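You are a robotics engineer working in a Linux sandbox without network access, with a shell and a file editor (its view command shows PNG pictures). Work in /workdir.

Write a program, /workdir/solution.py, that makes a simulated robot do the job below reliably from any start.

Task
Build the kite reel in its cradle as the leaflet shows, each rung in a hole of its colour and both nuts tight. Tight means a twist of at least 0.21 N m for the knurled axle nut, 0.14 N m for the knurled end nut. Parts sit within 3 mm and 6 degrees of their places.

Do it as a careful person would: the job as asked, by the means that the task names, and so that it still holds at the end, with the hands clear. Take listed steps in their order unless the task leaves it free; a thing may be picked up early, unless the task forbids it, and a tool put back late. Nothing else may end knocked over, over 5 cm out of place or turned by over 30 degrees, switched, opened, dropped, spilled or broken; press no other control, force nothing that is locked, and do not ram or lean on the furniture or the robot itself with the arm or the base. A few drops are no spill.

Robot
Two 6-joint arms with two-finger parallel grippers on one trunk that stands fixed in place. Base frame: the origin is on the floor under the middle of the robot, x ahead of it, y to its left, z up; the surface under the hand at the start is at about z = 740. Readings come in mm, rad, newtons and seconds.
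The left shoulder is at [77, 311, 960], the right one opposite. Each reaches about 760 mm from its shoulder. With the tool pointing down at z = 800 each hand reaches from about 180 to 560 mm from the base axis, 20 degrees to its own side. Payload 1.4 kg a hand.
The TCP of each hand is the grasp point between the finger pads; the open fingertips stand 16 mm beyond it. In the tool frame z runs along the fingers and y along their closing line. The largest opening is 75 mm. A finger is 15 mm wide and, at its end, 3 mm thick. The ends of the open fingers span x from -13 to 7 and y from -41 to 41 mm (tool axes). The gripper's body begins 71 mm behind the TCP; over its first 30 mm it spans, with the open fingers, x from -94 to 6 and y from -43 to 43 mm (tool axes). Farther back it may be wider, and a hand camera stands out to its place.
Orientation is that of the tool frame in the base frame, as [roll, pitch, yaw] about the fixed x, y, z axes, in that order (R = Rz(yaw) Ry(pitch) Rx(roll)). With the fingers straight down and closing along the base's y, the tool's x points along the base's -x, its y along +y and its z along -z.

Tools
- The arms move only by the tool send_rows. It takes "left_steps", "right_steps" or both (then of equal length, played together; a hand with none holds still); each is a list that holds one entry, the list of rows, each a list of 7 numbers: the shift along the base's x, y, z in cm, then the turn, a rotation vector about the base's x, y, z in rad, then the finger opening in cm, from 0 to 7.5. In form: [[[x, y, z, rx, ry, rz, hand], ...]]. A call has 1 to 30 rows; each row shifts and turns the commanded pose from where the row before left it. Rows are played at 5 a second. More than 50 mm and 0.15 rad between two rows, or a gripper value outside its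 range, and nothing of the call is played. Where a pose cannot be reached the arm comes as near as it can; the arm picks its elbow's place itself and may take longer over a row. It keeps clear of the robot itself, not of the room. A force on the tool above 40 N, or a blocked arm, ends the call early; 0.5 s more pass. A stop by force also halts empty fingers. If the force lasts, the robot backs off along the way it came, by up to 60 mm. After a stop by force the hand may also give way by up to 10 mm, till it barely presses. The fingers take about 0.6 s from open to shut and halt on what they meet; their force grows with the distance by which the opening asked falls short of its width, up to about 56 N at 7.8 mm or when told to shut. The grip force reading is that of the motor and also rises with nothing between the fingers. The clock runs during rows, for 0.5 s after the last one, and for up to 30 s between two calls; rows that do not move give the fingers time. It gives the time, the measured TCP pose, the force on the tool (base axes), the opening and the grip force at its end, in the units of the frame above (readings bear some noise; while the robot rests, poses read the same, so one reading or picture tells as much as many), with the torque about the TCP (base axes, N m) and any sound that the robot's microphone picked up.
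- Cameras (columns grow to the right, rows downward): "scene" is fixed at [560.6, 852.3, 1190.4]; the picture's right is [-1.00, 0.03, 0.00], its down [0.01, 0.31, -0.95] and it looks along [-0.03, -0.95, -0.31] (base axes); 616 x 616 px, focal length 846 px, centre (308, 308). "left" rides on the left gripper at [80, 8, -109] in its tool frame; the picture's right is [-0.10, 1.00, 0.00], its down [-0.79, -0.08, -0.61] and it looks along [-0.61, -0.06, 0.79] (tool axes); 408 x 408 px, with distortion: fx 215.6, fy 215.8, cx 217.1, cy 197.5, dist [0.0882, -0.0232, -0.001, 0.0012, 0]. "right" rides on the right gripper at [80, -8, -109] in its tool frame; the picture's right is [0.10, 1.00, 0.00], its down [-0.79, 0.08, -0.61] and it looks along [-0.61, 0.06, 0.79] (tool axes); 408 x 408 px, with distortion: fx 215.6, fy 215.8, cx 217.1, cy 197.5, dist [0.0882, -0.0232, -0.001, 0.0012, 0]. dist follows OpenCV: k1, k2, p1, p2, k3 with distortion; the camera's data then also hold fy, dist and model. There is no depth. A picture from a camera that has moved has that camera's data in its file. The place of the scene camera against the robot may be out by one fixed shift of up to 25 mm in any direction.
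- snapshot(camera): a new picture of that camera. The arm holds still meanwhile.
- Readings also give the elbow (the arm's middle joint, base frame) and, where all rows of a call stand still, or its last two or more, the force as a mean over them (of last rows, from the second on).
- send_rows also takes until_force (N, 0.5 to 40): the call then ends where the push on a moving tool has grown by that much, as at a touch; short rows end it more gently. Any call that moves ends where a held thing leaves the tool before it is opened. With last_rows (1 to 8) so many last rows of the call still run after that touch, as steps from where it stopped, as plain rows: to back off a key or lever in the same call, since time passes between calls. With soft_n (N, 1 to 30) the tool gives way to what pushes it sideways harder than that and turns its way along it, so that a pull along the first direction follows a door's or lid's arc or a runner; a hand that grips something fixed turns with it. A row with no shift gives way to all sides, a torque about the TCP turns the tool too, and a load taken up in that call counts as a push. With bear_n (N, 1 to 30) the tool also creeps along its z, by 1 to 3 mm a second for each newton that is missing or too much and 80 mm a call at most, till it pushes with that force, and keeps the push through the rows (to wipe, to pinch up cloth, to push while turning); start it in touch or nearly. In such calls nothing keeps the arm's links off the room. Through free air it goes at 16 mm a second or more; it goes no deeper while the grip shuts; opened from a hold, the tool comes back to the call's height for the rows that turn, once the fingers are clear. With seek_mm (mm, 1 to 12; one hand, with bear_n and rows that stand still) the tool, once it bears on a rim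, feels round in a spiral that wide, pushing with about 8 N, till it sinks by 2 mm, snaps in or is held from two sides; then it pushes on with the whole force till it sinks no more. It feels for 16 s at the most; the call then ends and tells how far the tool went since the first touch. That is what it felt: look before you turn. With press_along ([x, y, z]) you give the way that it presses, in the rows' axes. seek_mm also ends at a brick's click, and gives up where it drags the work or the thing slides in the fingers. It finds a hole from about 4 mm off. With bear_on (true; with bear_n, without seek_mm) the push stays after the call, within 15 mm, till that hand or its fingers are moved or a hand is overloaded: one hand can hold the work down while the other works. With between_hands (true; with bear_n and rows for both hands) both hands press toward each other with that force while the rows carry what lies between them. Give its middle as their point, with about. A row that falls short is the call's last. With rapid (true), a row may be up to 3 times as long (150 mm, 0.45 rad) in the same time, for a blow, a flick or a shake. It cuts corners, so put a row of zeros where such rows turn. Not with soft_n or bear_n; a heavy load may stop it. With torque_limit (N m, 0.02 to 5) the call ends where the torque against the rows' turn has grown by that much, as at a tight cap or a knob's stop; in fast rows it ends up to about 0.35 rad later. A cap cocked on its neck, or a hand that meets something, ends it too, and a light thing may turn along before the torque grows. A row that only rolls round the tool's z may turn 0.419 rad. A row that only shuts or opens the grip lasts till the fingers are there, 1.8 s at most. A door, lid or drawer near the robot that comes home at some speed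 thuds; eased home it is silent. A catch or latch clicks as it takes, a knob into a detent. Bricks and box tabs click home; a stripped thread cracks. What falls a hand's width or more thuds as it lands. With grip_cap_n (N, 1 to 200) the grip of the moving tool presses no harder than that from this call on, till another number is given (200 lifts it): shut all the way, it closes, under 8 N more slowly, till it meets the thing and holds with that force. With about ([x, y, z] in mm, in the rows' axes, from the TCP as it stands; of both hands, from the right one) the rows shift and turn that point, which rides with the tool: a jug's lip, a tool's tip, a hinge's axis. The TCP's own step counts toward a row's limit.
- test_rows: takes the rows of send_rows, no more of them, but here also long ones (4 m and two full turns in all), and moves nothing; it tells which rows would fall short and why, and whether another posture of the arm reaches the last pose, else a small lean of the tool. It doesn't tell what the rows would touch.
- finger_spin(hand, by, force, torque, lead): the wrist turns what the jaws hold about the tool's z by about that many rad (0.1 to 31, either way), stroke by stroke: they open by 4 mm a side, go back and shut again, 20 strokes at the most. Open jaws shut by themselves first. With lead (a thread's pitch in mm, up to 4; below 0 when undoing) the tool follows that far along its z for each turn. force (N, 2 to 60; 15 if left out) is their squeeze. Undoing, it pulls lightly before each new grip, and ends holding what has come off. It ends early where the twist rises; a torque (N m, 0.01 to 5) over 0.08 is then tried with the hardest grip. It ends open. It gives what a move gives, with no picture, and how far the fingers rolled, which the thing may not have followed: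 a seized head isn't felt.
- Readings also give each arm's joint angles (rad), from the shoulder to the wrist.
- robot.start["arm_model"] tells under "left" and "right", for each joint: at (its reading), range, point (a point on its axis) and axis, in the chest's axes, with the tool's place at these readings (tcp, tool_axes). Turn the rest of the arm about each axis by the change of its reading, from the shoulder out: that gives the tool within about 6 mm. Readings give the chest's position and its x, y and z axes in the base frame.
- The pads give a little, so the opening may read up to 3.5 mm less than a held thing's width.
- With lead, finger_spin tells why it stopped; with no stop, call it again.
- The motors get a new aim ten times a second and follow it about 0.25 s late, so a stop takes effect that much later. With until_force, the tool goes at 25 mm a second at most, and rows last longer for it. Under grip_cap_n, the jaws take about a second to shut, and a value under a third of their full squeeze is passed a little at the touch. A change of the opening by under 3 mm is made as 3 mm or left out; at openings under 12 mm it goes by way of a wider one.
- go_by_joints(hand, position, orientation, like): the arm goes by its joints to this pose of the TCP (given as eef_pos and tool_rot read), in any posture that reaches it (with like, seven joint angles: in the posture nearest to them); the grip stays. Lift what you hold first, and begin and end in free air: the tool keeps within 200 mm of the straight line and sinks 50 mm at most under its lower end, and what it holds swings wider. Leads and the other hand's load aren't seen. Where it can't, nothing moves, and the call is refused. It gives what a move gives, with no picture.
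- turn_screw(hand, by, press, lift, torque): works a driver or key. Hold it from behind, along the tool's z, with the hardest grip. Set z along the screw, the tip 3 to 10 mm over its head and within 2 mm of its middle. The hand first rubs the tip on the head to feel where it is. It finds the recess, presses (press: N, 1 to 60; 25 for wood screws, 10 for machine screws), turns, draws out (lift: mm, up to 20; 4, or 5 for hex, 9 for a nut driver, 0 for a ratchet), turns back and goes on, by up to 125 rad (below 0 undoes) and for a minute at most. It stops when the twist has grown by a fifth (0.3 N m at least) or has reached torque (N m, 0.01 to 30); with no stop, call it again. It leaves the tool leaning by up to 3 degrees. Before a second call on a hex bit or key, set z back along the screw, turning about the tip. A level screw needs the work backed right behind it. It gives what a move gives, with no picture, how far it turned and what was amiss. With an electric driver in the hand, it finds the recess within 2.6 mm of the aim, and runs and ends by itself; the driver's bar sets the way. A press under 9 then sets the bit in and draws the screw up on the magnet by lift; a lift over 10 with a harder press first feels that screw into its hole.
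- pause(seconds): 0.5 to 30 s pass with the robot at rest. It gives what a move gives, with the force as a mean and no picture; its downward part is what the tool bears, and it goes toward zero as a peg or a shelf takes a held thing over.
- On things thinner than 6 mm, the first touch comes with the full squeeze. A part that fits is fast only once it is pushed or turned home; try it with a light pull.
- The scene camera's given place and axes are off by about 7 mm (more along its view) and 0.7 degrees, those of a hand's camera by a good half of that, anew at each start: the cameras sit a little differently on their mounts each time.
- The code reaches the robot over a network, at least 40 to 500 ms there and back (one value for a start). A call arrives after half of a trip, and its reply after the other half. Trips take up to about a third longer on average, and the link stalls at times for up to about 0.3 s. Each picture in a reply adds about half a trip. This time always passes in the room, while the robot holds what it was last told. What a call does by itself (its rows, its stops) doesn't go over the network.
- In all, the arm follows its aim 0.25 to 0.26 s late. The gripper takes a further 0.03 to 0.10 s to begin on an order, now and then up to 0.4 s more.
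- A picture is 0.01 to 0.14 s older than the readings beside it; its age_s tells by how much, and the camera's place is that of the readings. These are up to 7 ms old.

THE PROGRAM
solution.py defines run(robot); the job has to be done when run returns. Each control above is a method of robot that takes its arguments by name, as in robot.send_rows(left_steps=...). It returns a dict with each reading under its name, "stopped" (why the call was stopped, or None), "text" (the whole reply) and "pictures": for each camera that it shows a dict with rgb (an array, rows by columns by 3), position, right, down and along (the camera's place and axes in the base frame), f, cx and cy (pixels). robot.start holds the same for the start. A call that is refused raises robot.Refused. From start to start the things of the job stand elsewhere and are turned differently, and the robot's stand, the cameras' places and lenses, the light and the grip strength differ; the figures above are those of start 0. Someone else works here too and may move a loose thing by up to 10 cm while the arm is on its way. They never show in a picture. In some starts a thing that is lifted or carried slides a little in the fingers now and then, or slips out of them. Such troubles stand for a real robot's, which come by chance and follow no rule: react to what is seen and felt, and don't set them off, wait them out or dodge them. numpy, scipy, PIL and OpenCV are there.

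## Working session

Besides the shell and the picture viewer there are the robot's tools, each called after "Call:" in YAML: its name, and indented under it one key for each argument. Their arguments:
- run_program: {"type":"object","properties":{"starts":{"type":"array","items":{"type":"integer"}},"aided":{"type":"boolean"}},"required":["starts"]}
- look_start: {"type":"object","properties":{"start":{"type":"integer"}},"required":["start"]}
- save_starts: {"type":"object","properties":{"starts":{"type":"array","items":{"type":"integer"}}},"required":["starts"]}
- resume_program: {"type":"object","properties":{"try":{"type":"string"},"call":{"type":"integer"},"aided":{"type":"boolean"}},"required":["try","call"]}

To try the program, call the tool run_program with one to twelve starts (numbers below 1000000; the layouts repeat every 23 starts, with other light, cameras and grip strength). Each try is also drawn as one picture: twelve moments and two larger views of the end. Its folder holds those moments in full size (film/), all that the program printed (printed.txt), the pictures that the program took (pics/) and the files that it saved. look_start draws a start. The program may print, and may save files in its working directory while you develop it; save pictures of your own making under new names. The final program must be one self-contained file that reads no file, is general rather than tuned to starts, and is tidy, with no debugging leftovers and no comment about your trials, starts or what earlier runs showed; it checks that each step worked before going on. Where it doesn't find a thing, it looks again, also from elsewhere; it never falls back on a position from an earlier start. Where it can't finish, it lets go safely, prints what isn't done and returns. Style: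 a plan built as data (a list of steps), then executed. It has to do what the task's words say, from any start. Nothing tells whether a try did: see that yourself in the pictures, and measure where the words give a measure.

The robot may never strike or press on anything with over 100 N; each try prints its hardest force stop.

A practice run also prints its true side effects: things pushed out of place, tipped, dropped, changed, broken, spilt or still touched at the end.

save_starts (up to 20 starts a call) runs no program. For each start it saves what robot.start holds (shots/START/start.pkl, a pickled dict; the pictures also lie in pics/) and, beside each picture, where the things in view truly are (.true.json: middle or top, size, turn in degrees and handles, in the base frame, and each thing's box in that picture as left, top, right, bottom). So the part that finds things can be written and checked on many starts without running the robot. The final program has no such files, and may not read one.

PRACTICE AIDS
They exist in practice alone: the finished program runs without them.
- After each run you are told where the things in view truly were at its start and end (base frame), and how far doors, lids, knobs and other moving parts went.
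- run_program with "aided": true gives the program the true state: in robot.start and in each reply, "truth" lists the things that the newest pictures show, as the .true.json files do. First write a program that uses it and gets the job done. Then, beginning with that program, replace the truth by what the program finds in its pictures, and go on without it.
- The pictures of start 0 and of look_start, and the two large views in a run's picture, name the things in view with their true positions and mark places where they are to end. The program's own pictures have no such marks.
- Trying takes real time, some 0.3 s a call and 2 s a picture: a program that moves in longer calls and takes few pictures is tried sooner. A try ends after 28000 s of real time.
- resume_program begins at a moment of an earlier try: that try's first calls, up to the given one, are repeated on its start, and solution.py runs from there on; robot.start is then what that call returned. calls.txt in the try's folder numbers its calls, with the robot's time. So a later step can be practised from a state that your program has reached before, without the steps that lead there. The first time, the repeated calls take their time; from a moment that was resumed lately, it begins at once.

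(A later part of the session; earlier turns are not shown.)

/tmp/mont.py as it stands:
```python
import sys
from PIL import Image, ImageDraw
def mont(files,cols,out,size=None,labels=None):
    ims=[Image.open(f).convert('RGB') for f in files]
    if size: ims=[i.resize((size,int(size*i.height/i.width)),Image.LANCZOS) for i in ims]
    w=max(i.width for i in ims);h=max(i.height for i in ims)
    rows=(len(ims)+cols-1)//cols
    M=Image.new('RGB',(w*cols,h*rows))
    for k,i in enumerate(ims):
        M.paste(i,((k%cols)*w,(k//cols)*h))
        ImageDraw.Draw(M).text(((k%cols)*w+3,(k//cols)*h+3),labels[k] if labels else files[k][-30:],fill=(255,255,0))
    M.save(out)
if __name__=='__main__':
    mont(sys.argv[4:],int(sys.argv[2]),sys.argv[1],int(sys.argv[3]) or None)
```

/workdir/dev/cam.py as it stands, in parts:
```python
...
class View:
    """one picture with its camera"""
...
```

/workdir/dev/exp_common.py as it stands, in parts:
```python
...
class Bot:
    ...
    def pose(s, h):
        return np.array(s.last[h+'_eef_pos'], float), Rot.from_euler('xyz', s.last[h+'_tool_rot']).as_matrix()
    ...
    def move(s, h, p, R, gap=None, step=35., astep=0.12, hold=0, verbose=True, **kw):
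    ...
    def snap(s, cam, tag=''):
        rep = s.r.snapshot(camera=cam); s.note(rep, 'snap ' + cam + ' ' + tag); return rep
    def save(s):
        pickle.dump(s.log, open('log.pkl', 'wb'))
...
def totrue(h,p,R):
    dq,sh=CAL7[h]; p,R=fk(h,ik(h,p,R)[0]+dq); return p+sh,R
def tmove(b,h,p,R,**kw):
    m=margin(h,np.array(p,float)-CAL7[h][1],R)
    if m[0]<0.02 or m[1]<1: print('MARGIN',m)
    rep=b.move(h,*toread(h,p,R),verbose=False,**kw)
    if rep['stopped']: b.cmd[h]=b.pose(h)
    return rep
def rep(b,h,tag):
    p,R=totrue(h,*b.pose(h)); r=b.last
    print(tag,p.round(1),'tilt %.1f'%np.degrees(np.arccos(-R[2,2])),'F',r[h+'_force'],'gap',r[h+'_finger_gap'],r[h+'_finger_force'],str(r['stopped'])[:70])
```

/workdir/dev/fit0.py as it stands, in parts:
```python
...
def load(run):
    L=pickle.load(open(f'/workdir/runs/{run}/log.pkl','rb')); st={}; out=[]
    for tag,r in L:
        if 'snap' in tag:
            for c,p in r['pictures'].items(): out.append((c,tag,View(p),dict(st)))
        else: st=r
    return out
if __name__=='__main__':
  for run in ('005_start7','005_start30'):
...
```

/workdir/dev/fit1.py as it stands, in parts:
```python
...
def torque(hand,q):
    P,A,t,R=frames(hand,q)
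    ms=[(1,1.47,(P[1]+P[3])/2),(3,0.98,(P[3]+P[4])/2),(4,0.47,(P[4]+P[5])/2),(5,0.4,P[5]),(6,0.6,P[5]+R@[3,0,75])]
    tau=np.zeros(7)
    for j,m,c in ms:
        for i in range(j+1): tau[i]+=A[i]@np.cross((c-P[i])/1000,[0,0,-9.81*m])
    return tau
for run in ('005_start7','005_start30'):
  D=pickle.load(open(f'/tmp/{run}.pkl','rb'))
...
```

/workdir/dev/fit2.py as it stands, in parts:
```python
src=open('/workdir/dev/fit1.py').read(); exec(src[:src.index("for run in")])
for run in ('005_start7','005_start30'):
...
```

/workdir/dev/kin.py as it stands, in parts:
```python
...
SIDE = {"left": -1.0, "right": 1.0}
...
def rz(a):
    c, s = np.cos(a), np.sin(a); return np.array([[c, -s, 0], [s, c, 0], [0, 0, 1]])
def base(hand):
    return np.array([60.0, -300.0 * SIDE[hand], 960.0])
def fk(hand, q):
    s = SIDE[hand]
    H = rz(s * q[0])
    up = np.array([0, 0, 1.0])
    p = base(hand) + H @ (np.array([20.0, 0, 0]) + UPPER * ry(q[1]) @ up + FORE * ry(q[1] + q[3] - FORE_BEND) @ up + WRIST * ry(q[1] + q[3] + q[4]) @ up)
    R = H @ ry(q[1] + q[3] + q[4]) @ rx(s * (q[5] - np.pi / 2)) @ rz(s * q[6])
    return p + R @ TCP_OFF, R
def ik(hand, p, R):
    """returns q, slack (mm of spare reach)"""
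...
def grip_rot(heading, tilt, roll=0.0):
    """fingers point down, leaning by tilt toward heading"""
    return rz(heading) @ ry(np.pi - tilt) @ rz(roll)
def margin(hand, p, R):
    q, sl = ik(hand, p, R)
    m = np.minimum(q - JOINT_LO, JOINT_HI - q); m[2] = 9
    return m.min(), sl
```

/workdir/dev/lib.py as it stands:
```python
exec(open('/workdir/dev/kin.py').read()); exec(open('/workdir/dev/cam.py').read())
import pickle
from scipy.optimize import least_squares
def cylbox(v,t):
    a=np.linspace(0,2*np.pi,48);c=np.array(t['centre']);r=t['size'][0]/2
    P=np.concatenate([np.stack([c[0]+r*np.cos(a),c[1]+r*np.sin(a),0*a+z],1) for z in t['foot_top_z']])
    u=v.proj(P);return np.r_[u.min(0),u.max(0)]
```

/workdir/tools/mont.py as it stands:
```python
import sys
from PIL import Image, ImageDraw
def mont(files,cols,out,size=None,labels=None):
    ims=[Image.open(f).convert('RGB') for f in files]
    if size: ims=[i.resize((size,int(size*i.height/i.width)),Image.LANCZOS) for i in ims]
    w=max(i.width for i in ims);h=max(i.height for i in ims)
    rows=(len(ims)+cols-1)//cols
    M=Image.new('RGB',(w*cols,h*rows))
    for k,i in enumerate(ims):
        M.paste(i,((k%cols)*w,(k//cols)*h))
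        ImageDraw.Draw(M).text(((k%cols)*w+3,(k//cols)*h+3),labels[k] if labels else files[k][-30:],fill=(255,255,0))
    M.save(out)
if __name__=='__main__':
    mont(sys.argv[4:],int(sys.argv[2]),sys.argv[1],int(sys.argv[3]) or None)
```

```bash
cd /workdir && cat > /tmp/a.py <<'E'
exec(open('/workdir/dev/lib.py').read())
L=pickle.load(open('runs/008_start7/log.pkl','rb'))
np.set_printoptions(linewidth=200,suppress=True,precision=1)
for i,(tag,r) in enumerate(L):
    if 'cmd' not in r: continue
    if not (i<22 or 50<=i<72 or 100<=i<112 or 148<i<158): continue
    h,p,R=r['cmd']; qc,sl=ik(h,p,R); qm=np.array(r[h+'_joint angles'])
    Rm=Rot.from_euler('xyz',r[h+'_tool_rot']).as_matrix()
    print(i,h[0],p,'sl %.0f j4 %.2f'%(sl,qc[3]),'eef',np.array(r[h+'_eef_pos'])-p,'fk',fk(h,qm)[0]-p,np.degrees(Rot.from_matrix(Rm@R.T).as_rotvec()).round(2))
E
python3 /tmp/a.py
```

```text
0 l [ 290.  300. 1020.] sl 164 j4 1.88 eef [-1.4 -0.1 -0.6] fk [-1.3  0.2 -0.9] [-0.2  0.1 -0.3]
1 r [ 290. -300. 1020.] sl 164 j4 1.88 eef [ 0.1 -0.9 -1.1] fk [ 0.1 -1.  -1.1] [-0.3 -0.  -0. ]
2 l [620. 300. 920.] sl 124 j4 1.66 eef [-0.5  1.5  1.4] fk [-0.6  0.9  1.3] [-0.2 -0.  -0. ]
4 l [618.9 299.5 917.8] sl 125 j4 1.66 eef [0.  1.7 1.3] fk [-0.1  2.4  1.1] [ 0.1 -0.1  0.2]
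5 l [617.7 298.9 915.5] sl 125 j4 1.66 eef [0.2 1.4 1.5] fk [0.1 1.8 1.1] [ 0.1 -0.2 -0.1]
6 l [616.5 298.4 913.3] sl 125 j4 1.66 eef [-0.1  1.1  1.3] fk [0. 1. 1.] [-0.1 -0.1  0.1]
7 l [615.3 297.8 911.1] sl 126 j4 1.66 eef [0.5 0.7 1.9] fk [1.  0.6 2. ] [-0.  -0.3 -0.1]
8 l [614.1 297.3 908.9] sl 126 j4 1.67 eef [-0.1  0.3  0.9] fk [0.2 0.5 0.9] [ 0.1 -0.2  0. ]
9 l [612.9 296.8 906.7] sl 126 j4 1.67 eef [-0.   0.6  1.1] fk [0.  0.3 0.8] [ 0.  -0.2 -0.1]
10 l [611.7 296.3 904.5] sl 126 j4 1.67 eef [-0.1  0.   0.8] fk [-0.2 -0.3  1.1] [ 0.2 -0.2  0.1]
11 l [610.5 295.7 902.3] sl 127 j4 1.67 eef [-0.9  0.5  1.2] fk [-1.1  0.6  0.5] [-0.   0.  -0.1]
12 l [611.7 296.3 904.5] sl 126 j4 1.67 eef [-0.7  0.2 -0.7] fk [-0.7  0.1 -0.3] [0.  0.  0.1]
13 l [612.9 296.8 906.7] sl 126 j4 1.67 eef [-1.   0.7 -0.9] fk [-0.6  0.9 -1. ] [-0.1  0.1  0.3]
14 l [614.1 297.3 908.9] sl 126 j4 1.67 eef [-1.3  0.5 -1.8] fk [-1.4  0.5 -2.1] [0.2 0.1 0.1]
15 l [615.3 297.8 911.1] sl 126 j4 1.66 eef [-0.1 -0.  -0.4] fk [-0.3 -0.3 -0.6] [0.1 0.1 0.2]
16 l [616.5 298.4 913.3] sl 125 j4 1.66 eef [-1.   0.8 -2.1] fk [-1.   1.  -2.3] [-0.1  0.2  0.1]
17 l [617.7 298.9 915.5] sl 125 j4 1.66 eef [-0.5 -0.2 -1.4] fk [-0.5 -0.1 -1.9] [0.  0.1 0.3]
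18 l [618.9 299.5 917.8] sl 125 j4 1.66 eef [-0.7 -0.2 -1.8] fk [-1.1 -0.5 -2.2] [-0.2  0.3  0. ]
19 l [620. 300. 920.] sl 124 j4 1.66 eef [-0.4 -0.8 -1.9] fk [-0.2 -0.5 -1.8] [-0.1  0.2  0.2]
20 l [621.1 300.6 922.3] sl 124 j4 1.66 eef [-0.6 -0.6 -2.1] fk [-0.4 -0.4 -1.5] [0.2 0.1 0.1]
21 l [622.3 301.1 924.5] sl 124 j4 1.65 eef [-0.7 -0.1 -1.7] fk [-0.5  0.2 -1.6] [0.1 0.2 0.3]
50 l [ 660.  300. 1020.] sl 23 j4 0.84 eef [-1.  -0.1 -1.3] fk [-1.1 -0.4 -1.8] [-0.1 -0.2  0.6]
52 l [ 659.3  299.3 1017.7] sl 23 j4 0.84 eef [-1.4 -0.7 -1.9] fk [-1.3 -0.7 -2.6] [ 0.1 -0.2  0.2]
53 l [ 658.6  298.6 1015.3] sl 23 j4 0.84 eef [-0.2  0.8 -0.1] fk [ 0.1  1.1 -0.1] [ 0.1 -0.3  0. ]
54 l [ 657.8  297.9 1013. ] sl 23 j4 0.84 eef [-0.1  0.6 -1.2] fk [-0.1  0.1 -1.6] [-0.2 -0.2  0.2]
55 l [ 657.1  297.2 1010.7] sl 23 j4 0.85 eef [0.4 0.4 0.8] fk [ 0.4 -0.1  1.3] [ 0.  -0.3 -0. ]
56 l [ 656.3  296.5 1008.4] sl 24 j4 0.85 eef [0.6 0.7 0.8] fk [0.5 0.7 1.2] [ 0.2 -0.1  0.2]
57 l [ 655.5  295.8 1006. ] sl 24 j4 0.85 eef [ 0.1  1.1 -0.4] fk [-0.   0.8 -1.4] [ 0.  -0.1  0. ]
58 l [ 654.7  295.1 1003.7] sl 24 j4 0.85 eef [0.5 0.3 1.6] fk [0.1 0.2 1.5] [ 0.1 -0.2 -0.2]
59 l [ 653.9  294.4 1001.5] sl 24 j4 0.85 eef [-0.7  0.2 -1.1] fk [-0.7  0.6 -1.4] [-0.1  0.1 -0. ]
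60 l [ 654.7  295.1 1003.7] sl 24 j4 0.85 eef [-0.6 -0.3 -0.3] fk [-0.4  0.1 -0.3] [-0.1 -0.   0.1]
61 l [ 655.5  295.8 1006. ] sl 24 j4 0.85 eef [-0.6 -0.2 -1.4] fk [-0.3 -0.2 -1.9] [-0.1  0.2  0.2]
62 l [ 656.3  296.5 1008.4] sl 24 j4 0.85 eef [-0.1 -0.5  0.8] fk [ 0.1 -0.6  0.6] [ 0.1  0.  -0. ]
63 l [ 657.1  297.2 1010.7] sl 23 j4 0.85 eef [-1.2 -0.9 -2. ] fk [-0.9 -0.5 -2.3] [0.  0.3 0.2]
64 l [ 657.8  297.9 1013. ] sl 23 j4 0.84 eef [-0.  -1.3  2.1] fk [-0.1 -1.   2.3] [-0.1  0.   0.1]
65 l [ 658.6  298.6 1015.3] sl 23 j4 0.84 eef [-0.2 -0.9 -0.3] fk [ 0.2 -1.3  0.3] [0.  0.1 0.1]
66 l [ 659.3  299.3 1017.7] sl 23 j4 0.84 eef [-0.6 -0.4 -1.5] fk [-0.7 -0.2 -1.7] [-0.2  0.3  0. ]
67 l [ 660.  300. 1020.] sl 23 j4 0.84 eef [-0.1 -1.5 -0.8] fk [-0.  -1.6 -0.2] [-0.1  0.3  0.2]
68 l [ 660.7  300.7 1022.4] sl 23 j4 0.84 eef [-0.5  0.5 -0.6] fk [-0.3  0.8  0. ] [0.1 0.1 0. ]
69 l [ 661.4  301.4 1024.7] sl 23 j4 0.84 eef [-1.  -0.1 -1. ] fk [-1.1  0.1 -0.7] [0.1 0.3 0.4]
70 l [ 662.1  302.1 1027.1] sl 23 j4 0.83 eef [-0.8 -0.3 -0.3] fk [-0.7 -1.1  0.1] [0.  0.3 0.2]
71 l [ 662.7  302.8 1029.5] sl 22 j4 0.83 eef [-0.8 -0.5 -1.1] fk [-1.  -0.6 -1.6] [-0.   0.1  0.3]
101 r [ 618.9 -299.5  917.8] sl 125 j4 1.66 eef [ 0.5 -1.3  1. ] fk [ 0.8 -1.1  1.2] [-0.2  0.1 -0. ]
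102 r [ 617.7 -298.9  915.5] sl 125 j4 1.66 eef [ 0.3 -1.   1.1] fk [ 0.4 -0.4  0.7] [-0.1 -0.1  0.3]
103 r [ 616.5 -298.4  913.3] sl 125 j4 1.66 eef [ 0.4 -0.4  1.2] fk [ 0.4 -0.5  1.1] [-0.1  0.   0.1]
104 r [ 615.3 -297.8  911.1] sl 126 j4 1.66 eef [ 0.6 -0.9  1.6] fk [ 0.7 -0.8  2. ] [-0.2  0.   0.2]
105 r [ 614.1 -297.3  908.9] sl 126 j4 1.67 eef [ 0.6 -0.4  1.6] fk [ 0.3 -1.1  1.2] [-0.1 -0.1  0.1]
106 r [ 612.9 -296.8  906.7] sl 126 j4 1.67 eef [0.2 0.8 1.5] fk [0.3 0.4 1.9] [-0.  -0.1 -0.1]
107 r [ 611.7 -296.3  904.5] sl 126 j4 1.67 eef [ 0.2 -0.   1.8] fk [-0.2 -0.8  0.9] [-0.  -0.1  0.1]
108 r [ 610.5 -295.7  902.3] sl 127 j4 1.67 eef [0.7 0.4 2. ] fk [0.5 0.1 1.7] [ 0.1 -0.2 -0.1]
109 r [ 611.7 -296.3  904.5] sl 126 j4 1.67 eef [0.2 0.9 1.1] fk [0.7 0.6 1.3] [ 0.1  0.1 -0.2]
110 r [ 612.9 -296.8  906.7] sl 126 j4 1.67 eef [-0.5 -0.2 -0.4] fk [-0.6 -0.2 -1.2] [ 0.1  0.2 -0. ]
111 r [ 614.1 -297.3  908.9] sl 126 j4 1.67 eef [ 0.3  0.4 -0.6] fk [ 0.3  0.2 -0.5] [ 0.   0.3 -0.3]
149 r [ 659.3 -299.3 1017.7] sl 23 j4 0.84 eef [ 0.1 -0.9  2. ] fk [ 0.4 -0.9  1.4] [ 0.1 -0.1  0.1]
150 r [ 658.6 -298.6 1015.3] sl 23 j4 0.84 eef [ 0.2 -0.5  2.4] fk [ 0.5 -0.4  2.6] [ 0.1 -0.2  0.3]
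151 r [ 657.8 -297.9 1013. ] sl 23 j4 0.84 eef [ 0.6 -0.6 -0.1] fk [ 0.7 -0.5  0.2] [ 0.1 -0.1  0. ]
152 r [ 657.1 -297.2 1010.7] sl 23 j4 0.85 eef [ 0.4 -1.   1.3] fk [ 0.3 -1.1  1.7] [-0.3 -0.2 -0.1]
153 r [ 656.3 -296.5 1008.4] sl 24 j4 0.85 eef [-0.4 -0.7  0.2] fk [-0.  -0.4  0.9] [-0.2 -0.1  0.1]
154 r [ 655.5 -295.8 1006. ] sl 24 j4 0.85 eef [ 0.2 -0.9  1.8] fk [ 0.4 -0.1  1.5] [-0.2 -0.  -0.2]
155 r [ 654.7 -295.1 1003.7] sl 24 j4 0.85 eef [ 0.6 -1.1  1.5] fk [ 0.5 -0.8  1.8] [-0.1 -0.2  0.1]
156 r [ 653.9 -294.4 1001.5] sl 24 j4 0.85 eef [ 1.1 -0.5  1.3] fk [ 1.1 -0.2  0.4] [ 0.  -0.1 -0.1]
157 r [ 654.7 -295.1 1003.7] sl 24 j4 0.85 eef [-0.  -0.3 -0.4] fk [ 0.  -0.7 -0.2] [-0.   0.  -0.3]
```

```bash
cd /workdir && cat > dev/mech.py <<'E'
D=np.radians
AX=np.array([570.,50,0])
def true(b,h): return totrue(h,*b.pose(h))
def tcp_for(axis_xy,z,head,ahead): return np.array([axis_xy[0]-ahead*np.cos(head),axis_xy[1]-ahead*np.sin(head),z])
def fine(b,h,p,R,tol=0.6,n=6):
    tmove(b,h,p,R)
    for i in range(n):
        e=p-true(b,h)[0]
        if np.linalg.norm(e[:2])<tol and abs(e[2])<1.5: break
        b.move(h,b.cmd[h][0]+0.7*e,b.cmd[h][1],verbose=False)
    return i
def shift(b,h,d,**kw):
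    p,R=totrue(h,*b.cmd[h]); return tmove(b,h,p+np.array(d,float),R,**kw)
def grip(b,h,gap,**kw):
    return b.move(h,*b.cmd[h],gap=gap,verbose=False,**kw)
def head_to(h,xy): return np.arctan2(xy[1]-base(h)[1],xy[0]-base(h)[0])
def observe(b,h,target,dist=190,dh=0,el=15,up=22):
    head=head_to(h,target)+D(dh); cam=np.array(target,float)+dist*np.array([-np.cos(D(el))*np.cos(head),-np.cos(D(el))*np.sin(head),np.sin(D(el))])
    R=grip_rot(head,D(52.4+up-el)); tmove(b,h,cam-R@np.array([80,-8*SIDE[h],-109.]),R,gap=0)
def truth(b,cam,name,near=None):
    r=b.snap(cam); T=[t for t in r['truth'] if name in t['name']]
    if near is not None: T=sorted(T,key=lambda t:np.linalg.norm(np.array(t['centre'])[:2]-near[:2]))[:1]
    print('   truth',[(t['name'],t['centre'],t['tilt'],t['yaw']) for t in T]); return T
def pick(b,h,xy,z,head,a,ahead,gap,cap=20,lift=40):
    R=grip_rot(head,D(a)); p=tcp_for(xy,z,head,ahead)
    tmove(b,h,p+[-20*np.cos(head),-20*np.sin(head),70],R,gap=gap); fine(b,h,p+[0,0,25],R); fine(b,h,p,R); rep(b,h,'at')
    grip(b,h,0,grip_cap_n=cap); rep(b,h,'shut')
    p1=true(b,h)[0]
    shift(b,h,[0,0,lift],step=8); rep(b,h,'lifted'); return p1
E
cat > dev/e6.py <<'E'
def run(robot):
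    b = Bot(robot)
    for h in SIDE: b.move(h, base(h)+[230,0,60], grip_rot(0,0.3),verbose=False)
    h='left'; hub=np.array([712,125.]); hd=head_to(h,hub)
    tmove(b,h,[560,200,950],grip_rot(hd,D(58)))
    pick(b,h,hub,775,hd,58,2,50,lift=100); truth(b,h,'hub')
    hd=head_to(h,AX); R=grip_rot(hd,D(58))
    tmove(b,h,[640,140,1035],grip_rot(-0.3,D(58)))
    observe(b,'right',[570,50,985],dist=220)
    print(fine(b,h,tcp_for(AX,1032,hd,2),R)); rep(b,h,'above'); truth(b,h,'hub'); b.snap('right'); b.snap('scene')
    for k in range(4):
        shift(b,h,[0,0,-8],step=4); rep(b,h,'down')
    truth(b,'right','hub')
    for k in range(7):
        r=shift(b,h,[0,0,-25],step=5,until_force=8); rep(b,h,'down')
        if r['stopped']: break
    truth(b,h,'hub'); b.snap('scene')
    grip(b,h,45); truth(b,h,'hub')
    shift(b,h,[-80*np.cos(hd),-80*np.sin(hd),30]); truth(b,h,'hub')
    b.save()
E
cat dev/kin.py dev/exp_common.py dev/mech.py dev/e6.py > solution.py
```

```text
(no output)
```

Call:
run_program:
  starts: [7]
  aided: true

```text
start 7: the program ran to its end; ended at 64 s after 43 calls; force stops 0; side effects: none; picture: runs/009_start7/film.png
truly, at the start (base frame, mm): red rung middle [454.0, 353.0, 782.0], turned -102.0 degrees; green rung middle [445.0, 312.0, 782.0], turned -102.0 degrees; red rung middle [427.0, 230.0, 782.0], turned -102.0 degrees; green rung middle [483.0, 261.0, 782.0], turned -102.0 degrees; red rung middle [492.0, 302.0, 782.0], turned -102.0 degrees; green rung middle [436.0, 271.0, 782.0], turned -102.0 degrees; red rung middle [474.0, 220.0, 782.0], turned -102.0 degrees; green rung middle [501.0, 343.0, 782.0], turned -102.0 degrees; top cheek middle [681.0, -154.0, 752.0], turned -98.0 degrees; hub tube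 middle [712.0, 125.0, 765.0], turned 72.0 degrees; steel washer middle [481.0, -115.0, 757.0], turned -93.0 degrees; finger guard middle [625.0, 255.0, 757.0], turned -91.0 degrees; rubber sleeve middle [758.0, 342.0, 775.0], turned -146.0 degrees; nylon washer middle [477.0, -215.0, 757.0], turned -93.0 degrees; knurled axle nut middle [561.0, -264.0, 747.0], turned -16.0 degrees; knurled end nut middle [377.0, -191.0, 749.0], turned 109.0 degrees
truly, at the end (base frame, mm): red rung middle [454.0, 353.0, 782.0], turned -102.0 degrees; green rung middle [445.0, 312.0, 782.0], turned -102.0 degrees; red rung middle [427.0, 230.0, 782.0], turned -102.0 degrees; green rung middle [483.0, 261.0, 782.0], turned -102.0 degrees; red rung middle [492.0, 302.0, 782.0], turned -102.0 degrees; green rung middle [436.0, 271.0, 782.0], turned -102.0 degrees; red rung middle [474.0, 220.0, 782.0], turned -102.0 degrees; green rung middle [501.0, 343.0, 782.0], turned -102.0 degrees; top cheek middle [681.0, -154.0, 752.0], turned -98.0 degrees; hub tube middle [570.0, 50.0, 817.0], turned 61.0 degrees; steel washer middle [481.0, -115.0, 757.0], turned -93.0 degrees; finger guard middle [625.0, 255.0, 757.0], turned -91.0 degrees; rubber sleeve middle [758.0, 342.0, 775.0], turned -146.0 degrees; nylon washer middle [477.0, -215.0, 757.0], turned -93.0 degrees; knurled axle nut middle [561.0, -264.0, 747.0], turned -16.0 degrees; knurled end nut middle [377.0, -191.0, 749.0], turned 109.0 degrees
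at [710.4 125.8 774.1] tilt 58.1 F [0.6, -0.4, -0.7] gap 49.9 0.1 None
shut [710.3 126.  774.1] tilt 58.0 F [-1.2, 0.7, 0.4] gap 20.9 20.0 None
lifted [709.1 126.6 871.9] tilt 57.9 F [-0.4, -0.7, -2.1] gap 20.9 20.1 None
   truth [('hub tube', [711.0, 125.0, 861.0], 0, 72.0)]
2
above [ 568.    51.1 1031.5] tilt 57.7 F [0.9, -0.1, -0.4] gap 20.9 20.0 None
   truth [('hub tube', [570.0, 45.0, 1022.0], 1, 61.0)]
down [ 566.8   52.2 1024.4] tilt 57.4 F [-1.2, 1.1, -0.8] gap 20.9 19.9 None
down [ 566.8   52.7 1018.3] tilt 57.6 F [1.3, 0.0, 1.5] gap 20.9 19.6 None
down [ 565.9   53.1 1009.1] tilt 57.5 F [0.7, -0.4, 0.4] gap 20.9 20.1 None
down [ 566.6   53.1 1002.5] tilt 57.8 F [0.8, -0.9, 0.4] gap 20.9 19.7 None
   truth [('hub tube', [569.0, 49.0, 993.0], 0, 61.0)]
down [566.2  53.2 977.6] tilt 57.7 F [-0.9, 0.5, 0.2] gap 20.9 19.5 None
down [567.1  53.1 951.7] tilt 57.7 F [-0.6, 0.2, 1.2] gap 20.9 19.2 None
down [567.2  52.4 926.7] tilt 57.7 F [0.7, -1.1, -0.2] gap 20.9 19.6 None
down [567.   53.3 902.3] tilt 57.8 F [-0.6, -0.6, 1.5] gap 20.9 20.1 None
down [567.3  52.6 876.4] tilt 57.7 F [0.4, 0.5, 0.6] gap 20.9 19.6 None
down [566.9  52.7 852.2] tilt 57.8 F [-1.2, -0.3, 0.4] gap 20.9 19.9 None
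down [567.7  52.6 826.9] tilt 57.7 F [1.9, -1.2, -0.4] gap 20.9 19.6 None
   truth [('hub tube', [570.0, 50.0, 818.0], 1, 61.0)]
   truth [('hub tube', [570.0, 50.0, 817.0], 0, 61.0)]
   truth [('hub tube', [570.0, 50.0, 817.0], 0, 61.0)]
```

```bash
cd /workdir && ls runs/009_start7/pics/*.png && python3 tools/mont.py /tmp/m.png 3 612 $(ls runs/009_start7/pics/*.png | sed -n '4,9p')
```

```text
runs/009_start7/pics/000_left.png
runs/009_start7/pics/000_right.png
runs/009_start7/pics/000_scene.png
runs/009_start7/pics/021_left.png
runs/009_start7/pics/028_left.png
runs/009_start7/pics/029_right.png
runs/009_start7/pics/030_scene.png
runs/009_start7/pics/036_right.png
runs/009_start7/pics/046_left.png
runs/009_start7/pics/047_scene.png
runs/009_start7/pics/049_left.png
runs/009_start7/pics/051_left.png
```

View /tmp/m.png

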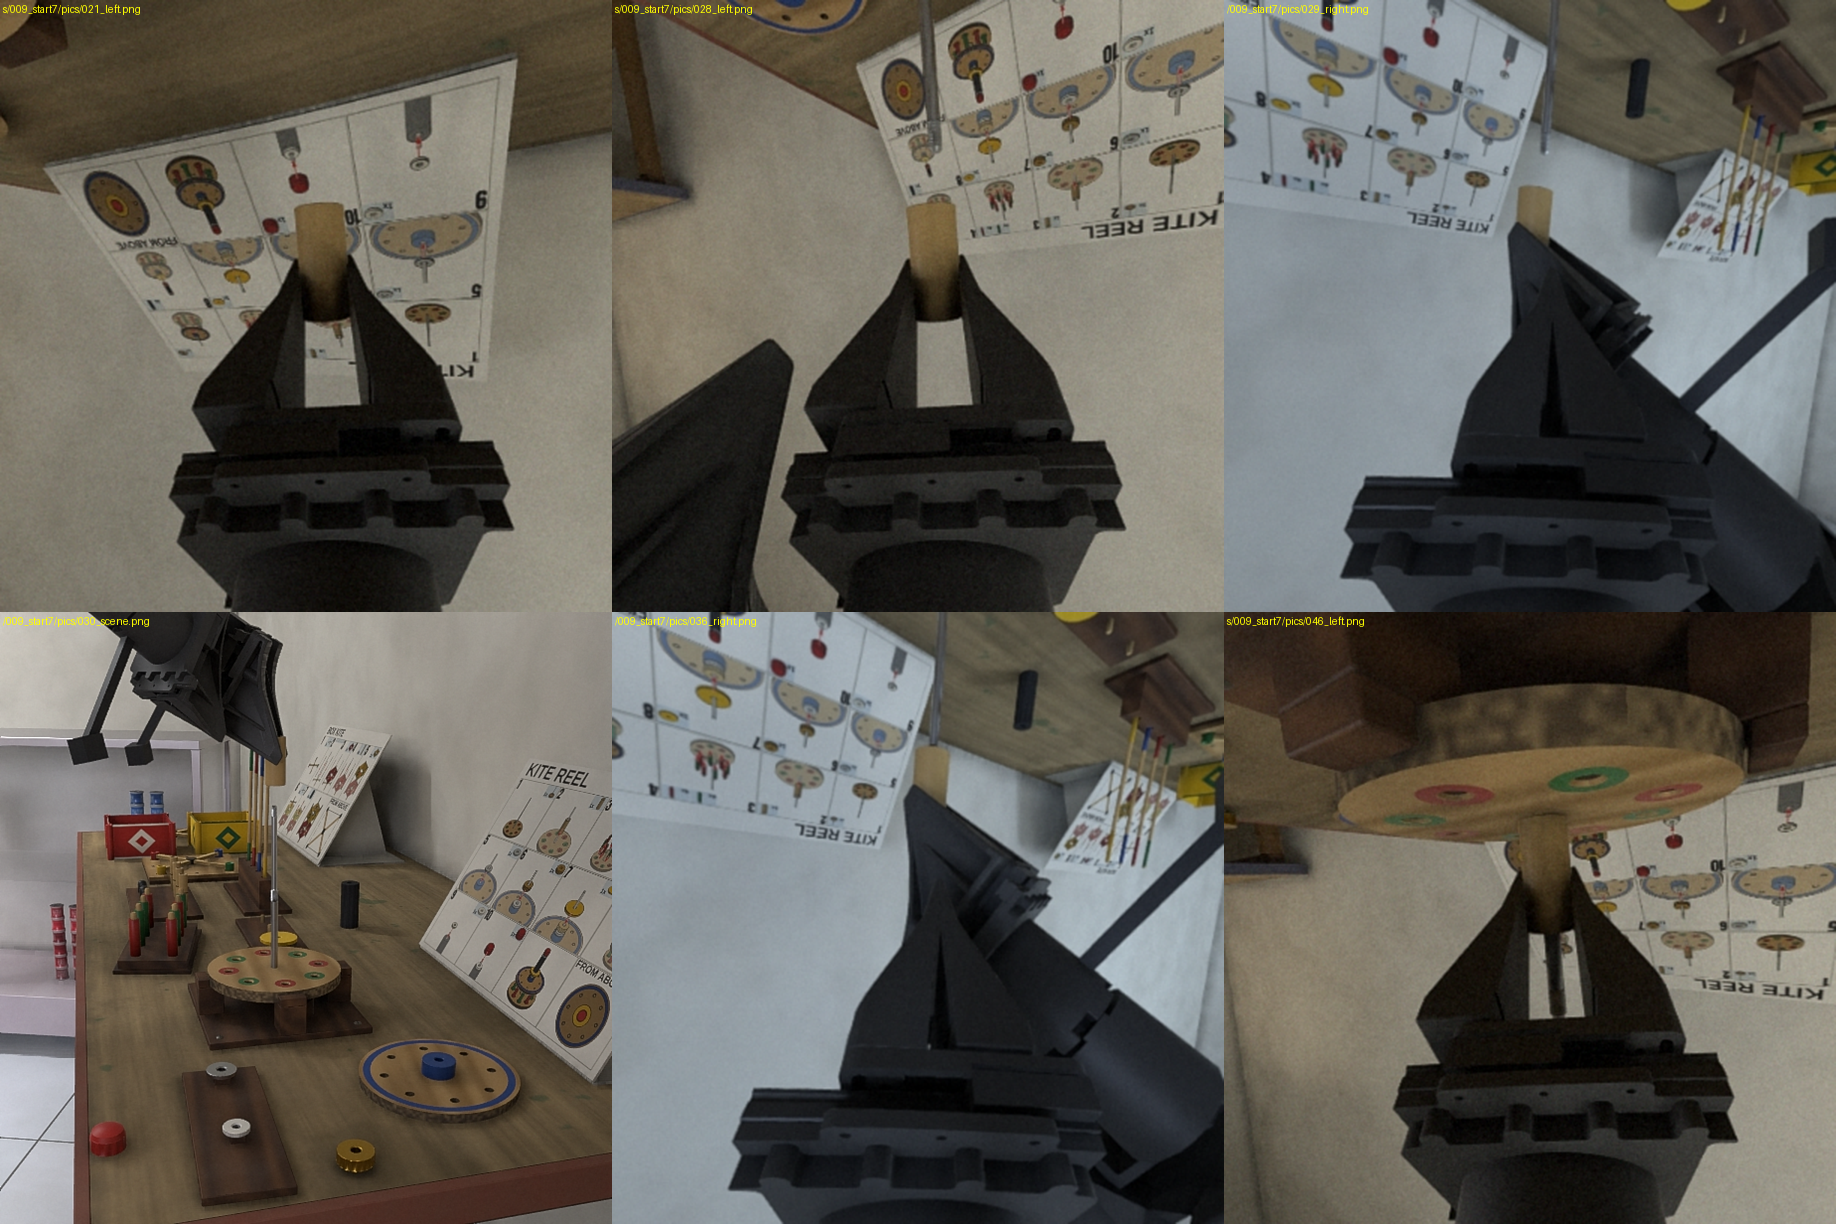

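```bash
cd /workdir && cat > dev/e7.py <<'E'
def run(robot):
    b = Bot(robot); rng=np.random.default_rng(1)
    for h in SIDE: b.move(h, base(h)+[230,0,60], grip_rot(0,0.3),verbose=False)
    for h,xy,z,a,ah,nm in (('left',[712,125.],772,55,2,'hub'),('right',[561,-264.],759,50,6,'axle nut')):
        hd=head_to(h,xy); s=SIDE[h]
        tmove(b,h,base(h)+rz(hd)@[500,0,0],grip_rot(hd,D(a)))
        pick(b,h,np.array(xy),z,hd,a,ah,50,cap=40,lift=190)
        n=0
        while n<60:
            p=np.array([rng.uniform(400,680 if s>0 else 640),rng.uniform(-450,-130) if s>0 else rng.uniform(220,330),rng.uniform(890,1080)])
            R=grip_rot(head_to(h,p)+D(rng.uniform(-50,50)*(n%3>0)),D(rng.uniform(15,72)),D(rng.uniform(-30,30))*(n%4==0))
            m=margin(h,p,R)
            if m[0]<0.1 or m[1]<8: continue
            n+=1; tmove(b,h,p,R); b.snap(h,'held '+nm)
        b.move(h, base(h)+[230,0,60], grip_rot(0,0.3),verbose=False)
    for t,r in b.log:
        for p in r.get('pictures',{}).values(): p['rgb']=p['rgb'][:2,:2]
    b.save()
E
cat dev/kin.py dev/exp_common.py dev/mech.py dev/e7.py > solution.py
```

```text
(no output)
```

Call:
run_program:
  starts: [7]
  aided: true

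```text
start 7: the program ran to its end; ended at 392 s after 257 calls; force stops 0; side effects: cr hub is still touched; cr nut is still touched; picture: runs/010_start7/film.png
truly, at the start (base frame, mm): red rung middle [454.0, 353.0, 782.0], turned -102.0 degrees; green rung middle [445.0, 312.0, 782.0], turned -102.0 degrees; red rung middle [427.0, 230.0, 782.0], turned -102.0 degrees; green rung middle [483.0, 261.0, 782.0], turned -102.0 degrees; red rung middle [492.0, 302.0, 782.0], turned -102.0 degrees; green rung middle [436.0, 271.0, 782.0], turned -102.0 degrees; red rung middle [474.0, 220.0, 782.0], turned -102.0 degrees; green rung middle [501.0, 343.0, 782.0], turned -102.0 degrees; top cheek middle [681.0, -154.0, 752.0], turned -98.0 degrees; hub tube middle [712.0, 125.0, 765.0], turned 72.0 degrees; steel washer middle [481.0, -115.0, 757.0], turned -93.0 degrees; finger guard middle [625.0, 255.0, 757.0], turned -91.0 degrees; rubber sleeve middle [758.0, 342.0, 775.0], turned -146.0 degrees; nylon washer middle [477.0, -215.0, 757.0], turned -93.0 degrees; knurled axle nut middle [561.0, -264.0, 747.0], turned -16.0 degrees; knurled end nut middle [377.0, -191.0, 749.0], turned 109.0 degrees
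truly, at the end (base frame, mm): red rung middle [454.0, 353.0, 782.0], turned -102.0 degrees; green rung middle [445.0, 312.0, 782.0], turned -102.0 degrees; red rung middle [427.0, 230.0, 782.0], turned -102.0 degrees; green rung middle [483.0, 261.0, 782.0], turned -102.0 degrees; red rung middle [492.0, 302.0, 782.0], turned -102.0 degrees; green rung middle [436.0, 271.0, 782.0], turned -102.0 degrees; red rung middle [474.0, 220.0, 782.0], turned -102.0 degrees; green rung middle [501.0, 343.0, 782.0], turned -102.0 degrees; top cheek middle [681.0, -154.0, 752.0], turned -98.0 degrees; hub tube middle [287.0, 301.0, 1006.0], turned 88.0 degrees; steel washer middle [481.0, -115.0, 757.0], turned -93.0 degrees; finger guard middle [625.0, 255.0, 757.0], turned -91.0 degrees; rubber sleeve middle [758.0, 342.0, 775.0], turned -146.0 degrees; nylon washer middle [477.0, -215.0, 757.0], turned -93.0 degrees; knurled axle nut middle [291.0, -299.0, 1007.0], turned -29.0 degrees; knurled end nut middle [377.0, -191.0, 749.0], turned 109.0 degrees
at [709.9 125.  772.7] tilt 55.0 F [-2.7, 0.3, 0.1] gap 49.9 0.0 None
shut [710.  125.1 771.6] tilt 54.8 F [-1.4, 0.6, -0.5] gap 20.6 41.1 None
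lifted [709.8 125.6 962.9] tilt 55.1 F [4.3, -0.9, 0.8] gap 20.6 40.8 None
at [ 554.5 -264.7  759.6] tilt 50.0 F [0.2, -1.0, 1.6] gap 49.9 0.0 None
shut [ 555.2 -264.5  759.8] tilt 50.2 F [0.1, 0.4, 1.0] gap 28.7 39.6 None
lifted [ 554.9 -264.6  946. ] tilt 49.6 F [1.4, -0.4, -2.2] gap 28.7 38.6 None
```

```bash
cd /workdir && cat > dev/fit3.py <<'E'
src=open('/workdir/dev/fit1.py').read(); exec(src[:src.index("for run in")])
np.set_printoptions(linewidth=200,suppress=True,precision=2)
def held(run):
    L=pickle.load(open(f'runs/{run}/log.pkl','rb')); out={'left':[],'right':[]}; qprev={}
    for tag,r in L:
        if tag=='move':
            h=r['cmd'][0]; qprev[h]=st[h+'_joint angles'] if 'st' in dir() else None; st=r
        if 'held' in tag:
            h=tag.split()[1]; nm=tag.split('held ')[1]; t=[t for t in r['truth'] if nm in t['name']]
            if not t: continue
            v=View(r['pictures'][h]); out[h].append((v.p,v.R,st,t[0],qprev[h]))
    return out
if __name__=='__main__':
  O=held(sys.argv[1])
  for hand,d in O.items():
    M=[]
    for p,R,st,t,_ in d:
        Rt=Rot.from_euler('xyz',st[hand+'_tool_rot']).as_matrix(); pt=np.array(st[hand+'_eef_pos']); M.append((Rt.T@(p-pt),Rt.T@R))
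    pm=np.mean([m[0] for m in M],0); Rm=Rot.from_matrix([m[1] for m in M]).mean().as_matrix()
    Q=np.array([ik(hand,p-R@Rm.T@pm,R@Rm.T)[0] for p,R,*_ in d]); X=np.array([x[3]['centre'] for x in d]); TAU=np.array([torque(hand,q) for q in Q])
    DIR=np.sign(Q-np.array([x[4] for x in d]))
    print(hand,len(d),pm)
    for name,use in (('dq',(0,0,0,0,0)),('flex',(1,0,0,0,0)),('bl-grav',(0,1,0,0,0)),('bl-dir',(0,0,1,0,0)),('basetilt',(0,0,0,1,0)),('scale',(0,0,0,0,1)),('flex+bl',(1,1,0,0,0)),('all',(1,1,1,1,1))):
        def f(x,show=False):
            out=[]
            for q,tau,dr,c in zip(Q,TAU,DIR,X):
                pt,Rt=fk(hand,q+x[:7]+use[0]*x[13:20]*tau+use[1]*x[20:27]*np.tanh(tau/0.03)+use[2]*x[27:34]*dr+use[4]*x[37:44]*(q-Q.mean(0)))
                out.append(Rot.from_rotvec(use[3]*x[34:37]).apply(pt+Rt@x[7:10]-base(hand))+base(hand)+x[10:13]-c)
            out=np.array(out)
            if show: return out
            return np.r_[(out/.4).ravel(),x[:7]/0.05,x[7:10]/15,x[10:13]/20,x[13:]/0.03]
        s=least_squares(f,np.zeros(44),loss='soft_l1',f_scale=2); x=s.x; dg=np.degrees(x)
        print('  ',name,'rms',f(x,True).std(0),'dq',dg[:7],'off',x[7:10],'sh',x[10:13])
        for u,sl,n in zip(use,(slice(13,20),slice(20,27),slice(27,34),slice(34,37),slice(37,44)),'flex blg bld tilt sc'.split()):
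            if u: print('         ',n,dg[sl])
E
python3 dev/fit3.py 010_start7
```

```text
left 60 [  80.14    7.09 -109.65]
   dq rms [0.53 0.97 0.51] dq [-0.07 -0.06 -0.   -0.02  3.87  0.42  0.  ] off [ 1.6  -0.12  7.47] sh [14.12 -1.62 -3.22]
   flex rms [0.5  0.95 0.49] dq [-0.07 -0.46 -0.    0.22  3.58  0.35  0.  ] off [ 2.45 -0.02  7.53] sh [14.64 -1.55 -3.96]
          flex [-0.    0.02 -0.   -0.03  0.22 -1.26  0.09]
   bl-grav rms [0.52 0.98 0.51] dq [-0.07 -0.03  0.   -0.03  2.91  0.39  0.  ] off [ 1.6  -0.07  7.36] sh [14.1  -1.61 -3.37]
          blg [ 0.   -0.01  0.   -0.01  0.97 -0.04 -1.2 ]
   bl-dir rms [0.47 0.59 0.51] dq [-0.18  0.03  0.   -0.21  3.84  0.35  0.  ] off [ 1.57 -0.05  7.04] sh [13.42 -2.18 -4.12]
          bld [-0.12 -0.01  0.   -0.01 -0.03 -0.08 -0.15]
   basetilt rms [0.53 0.97 0.51] dq [-0.05  0.05  0.   -0.01  3.88  0.42  0.  ] off [ 1.6  -0.13  7.46] sh [14.14 -1.63 -3.27]
          tilt [-0.03 -0.11  0.02]
   scale rms [0.49 0.94 0.49] dq [-0.08 -0.04 -0.   -0.17  3.68  0.37  0.  ] off [2.7  0.   6.58] sh [14.16 -1.61 -4.45]
          sc [-0.28  0.09  0.    0.05  0.04  0.47 -0.47]
   flex+bl rms [0.51 0.91 0.49] dq [-0.05 -0.42 -0.    0.23  2.67  0.38  0.  ] off [ 2.36 -0.11  7.67] sh [14.85 -1.46 -3.98]
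          flex [ 0.    0.03  0.   -0.03  0.26 -2.34  0.03]
          blg [-0.   -0.15 -0.    0.08  0.9   0.22  0.9 ]
   all rms [0.46 0.55 0.48] dq [-0.12  0.96 -0.   -0.27  2.57  0.36  0.  ] off [ 2.1  -0.07  7.4 ] sh [13.15 -2.05 -3.57]
          flex [-0.   -0.05  0.    0.02  0.38 -0.43  0.02]
          blg [-0.    0.34 -0.   -0.1   0.87  0.11  0.61]
          bld [-0.13 -0.01 -0.   -0.02 -0.03 -0.09 -0.2 ]
          tilt [-0.04 -0.84  0.04]
          sc [ 0.09  0.41  0.    0.12  0.2   0.22 -0.26]
right 60 [  79.8    -8.51 -109.26]
   dq rms [0.58 0.92 0.65] dq [-0.09  0.39  0.   -0.31 -0.87 -0.21  0.09] off [ 8.52  3.1  13.4 ] sh [-6.01 -1.8   0.86]
   flex rms [0.48 0.89 0.61] dq [-0.05 -0.49  0.    0.15 -1.16 -0.25  0.08] off [ 7.8   2.99 16.17] sh [-5.67 -2.17  1.58]
          flex [ 0.    0.04  0.   -0.02  0.74  3.78  0.03]
   bl-grav rms [0.58 0.91 0.65] dq [-0.08  0.28 -0.   -0.21 -0.58 -0.22  0.09] off [ 8.11  3.08 13.56] sh [-6.02 -1.84  0.91]
          blg [-0.    0.1   0.   -0.08 -0.21  0.11  0.29]
   bl-dir rms [0.56 0.92 0.65] dq [-0.07  0.38  0.   -0.31 -0.85 -0.2   0.09] off [ 8.5   3.15 13.52] sh [-6.06 -1.93  0.87]
          bld [-0.01  0.01 -0.   -0.   -0.02 -0.    0.18]
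   basetilt rms [0.57 0.91 0.64] dq [-0.06  0.72  0.   -0.28 -0.93 -0.21  0.09] off [ 8.61  3.09 13.51] sh [-6.12 -1.8   0.73]
          tilt [-0.13 -0.36 -0.02]
   scale rms [0.46 0.94 0.63] dq [-0.05 -0.2  -0.    0.09 -0.82 -0.23  0.08] off [ 9.02  3.   13.54] sh [-3.84 -2.   -0.53]
          sc [ 0.28  0.36  0.   -0.01 -0.09  0.09 -0.21]
   flex+bl rms [0.47 0.88 0.61] dq [-0.04 -0.36  0.    0.11 -0.82 -0.24  0.08] off [ 7.54  3.   16.25] sh [-5.71 -2.21  1.56]
          flex [-0.    0.04  0.   -0.02  0.76  2.94 -0.01]
          blg [-0.   -0.13 -0.    0.04 -0.29  0.19 -0.42]
   all rms [0.42 0.89 0.57] dq [-0.04 -0.22 -0.    0.29 -1.11 -0.32  0.08] off [ 8.79  2.9  16.18] sh [-5.14 -2.22  1.44]
          flex [-0.    0.06  0.   -0.04  0.88  3.73 -0.03]
          blg [ 0.   -0.08 -0.    0.11 -0.4   0.13 -0.88]
          bld [-0.   -0.02  0.   -0.02 -0.01  0.01  0.16]
          tilt [-0.11 -0.43 -0.01]
          sc [ 0.15  0.04  0.    0.06  0.1   0.21 -1.43]
```

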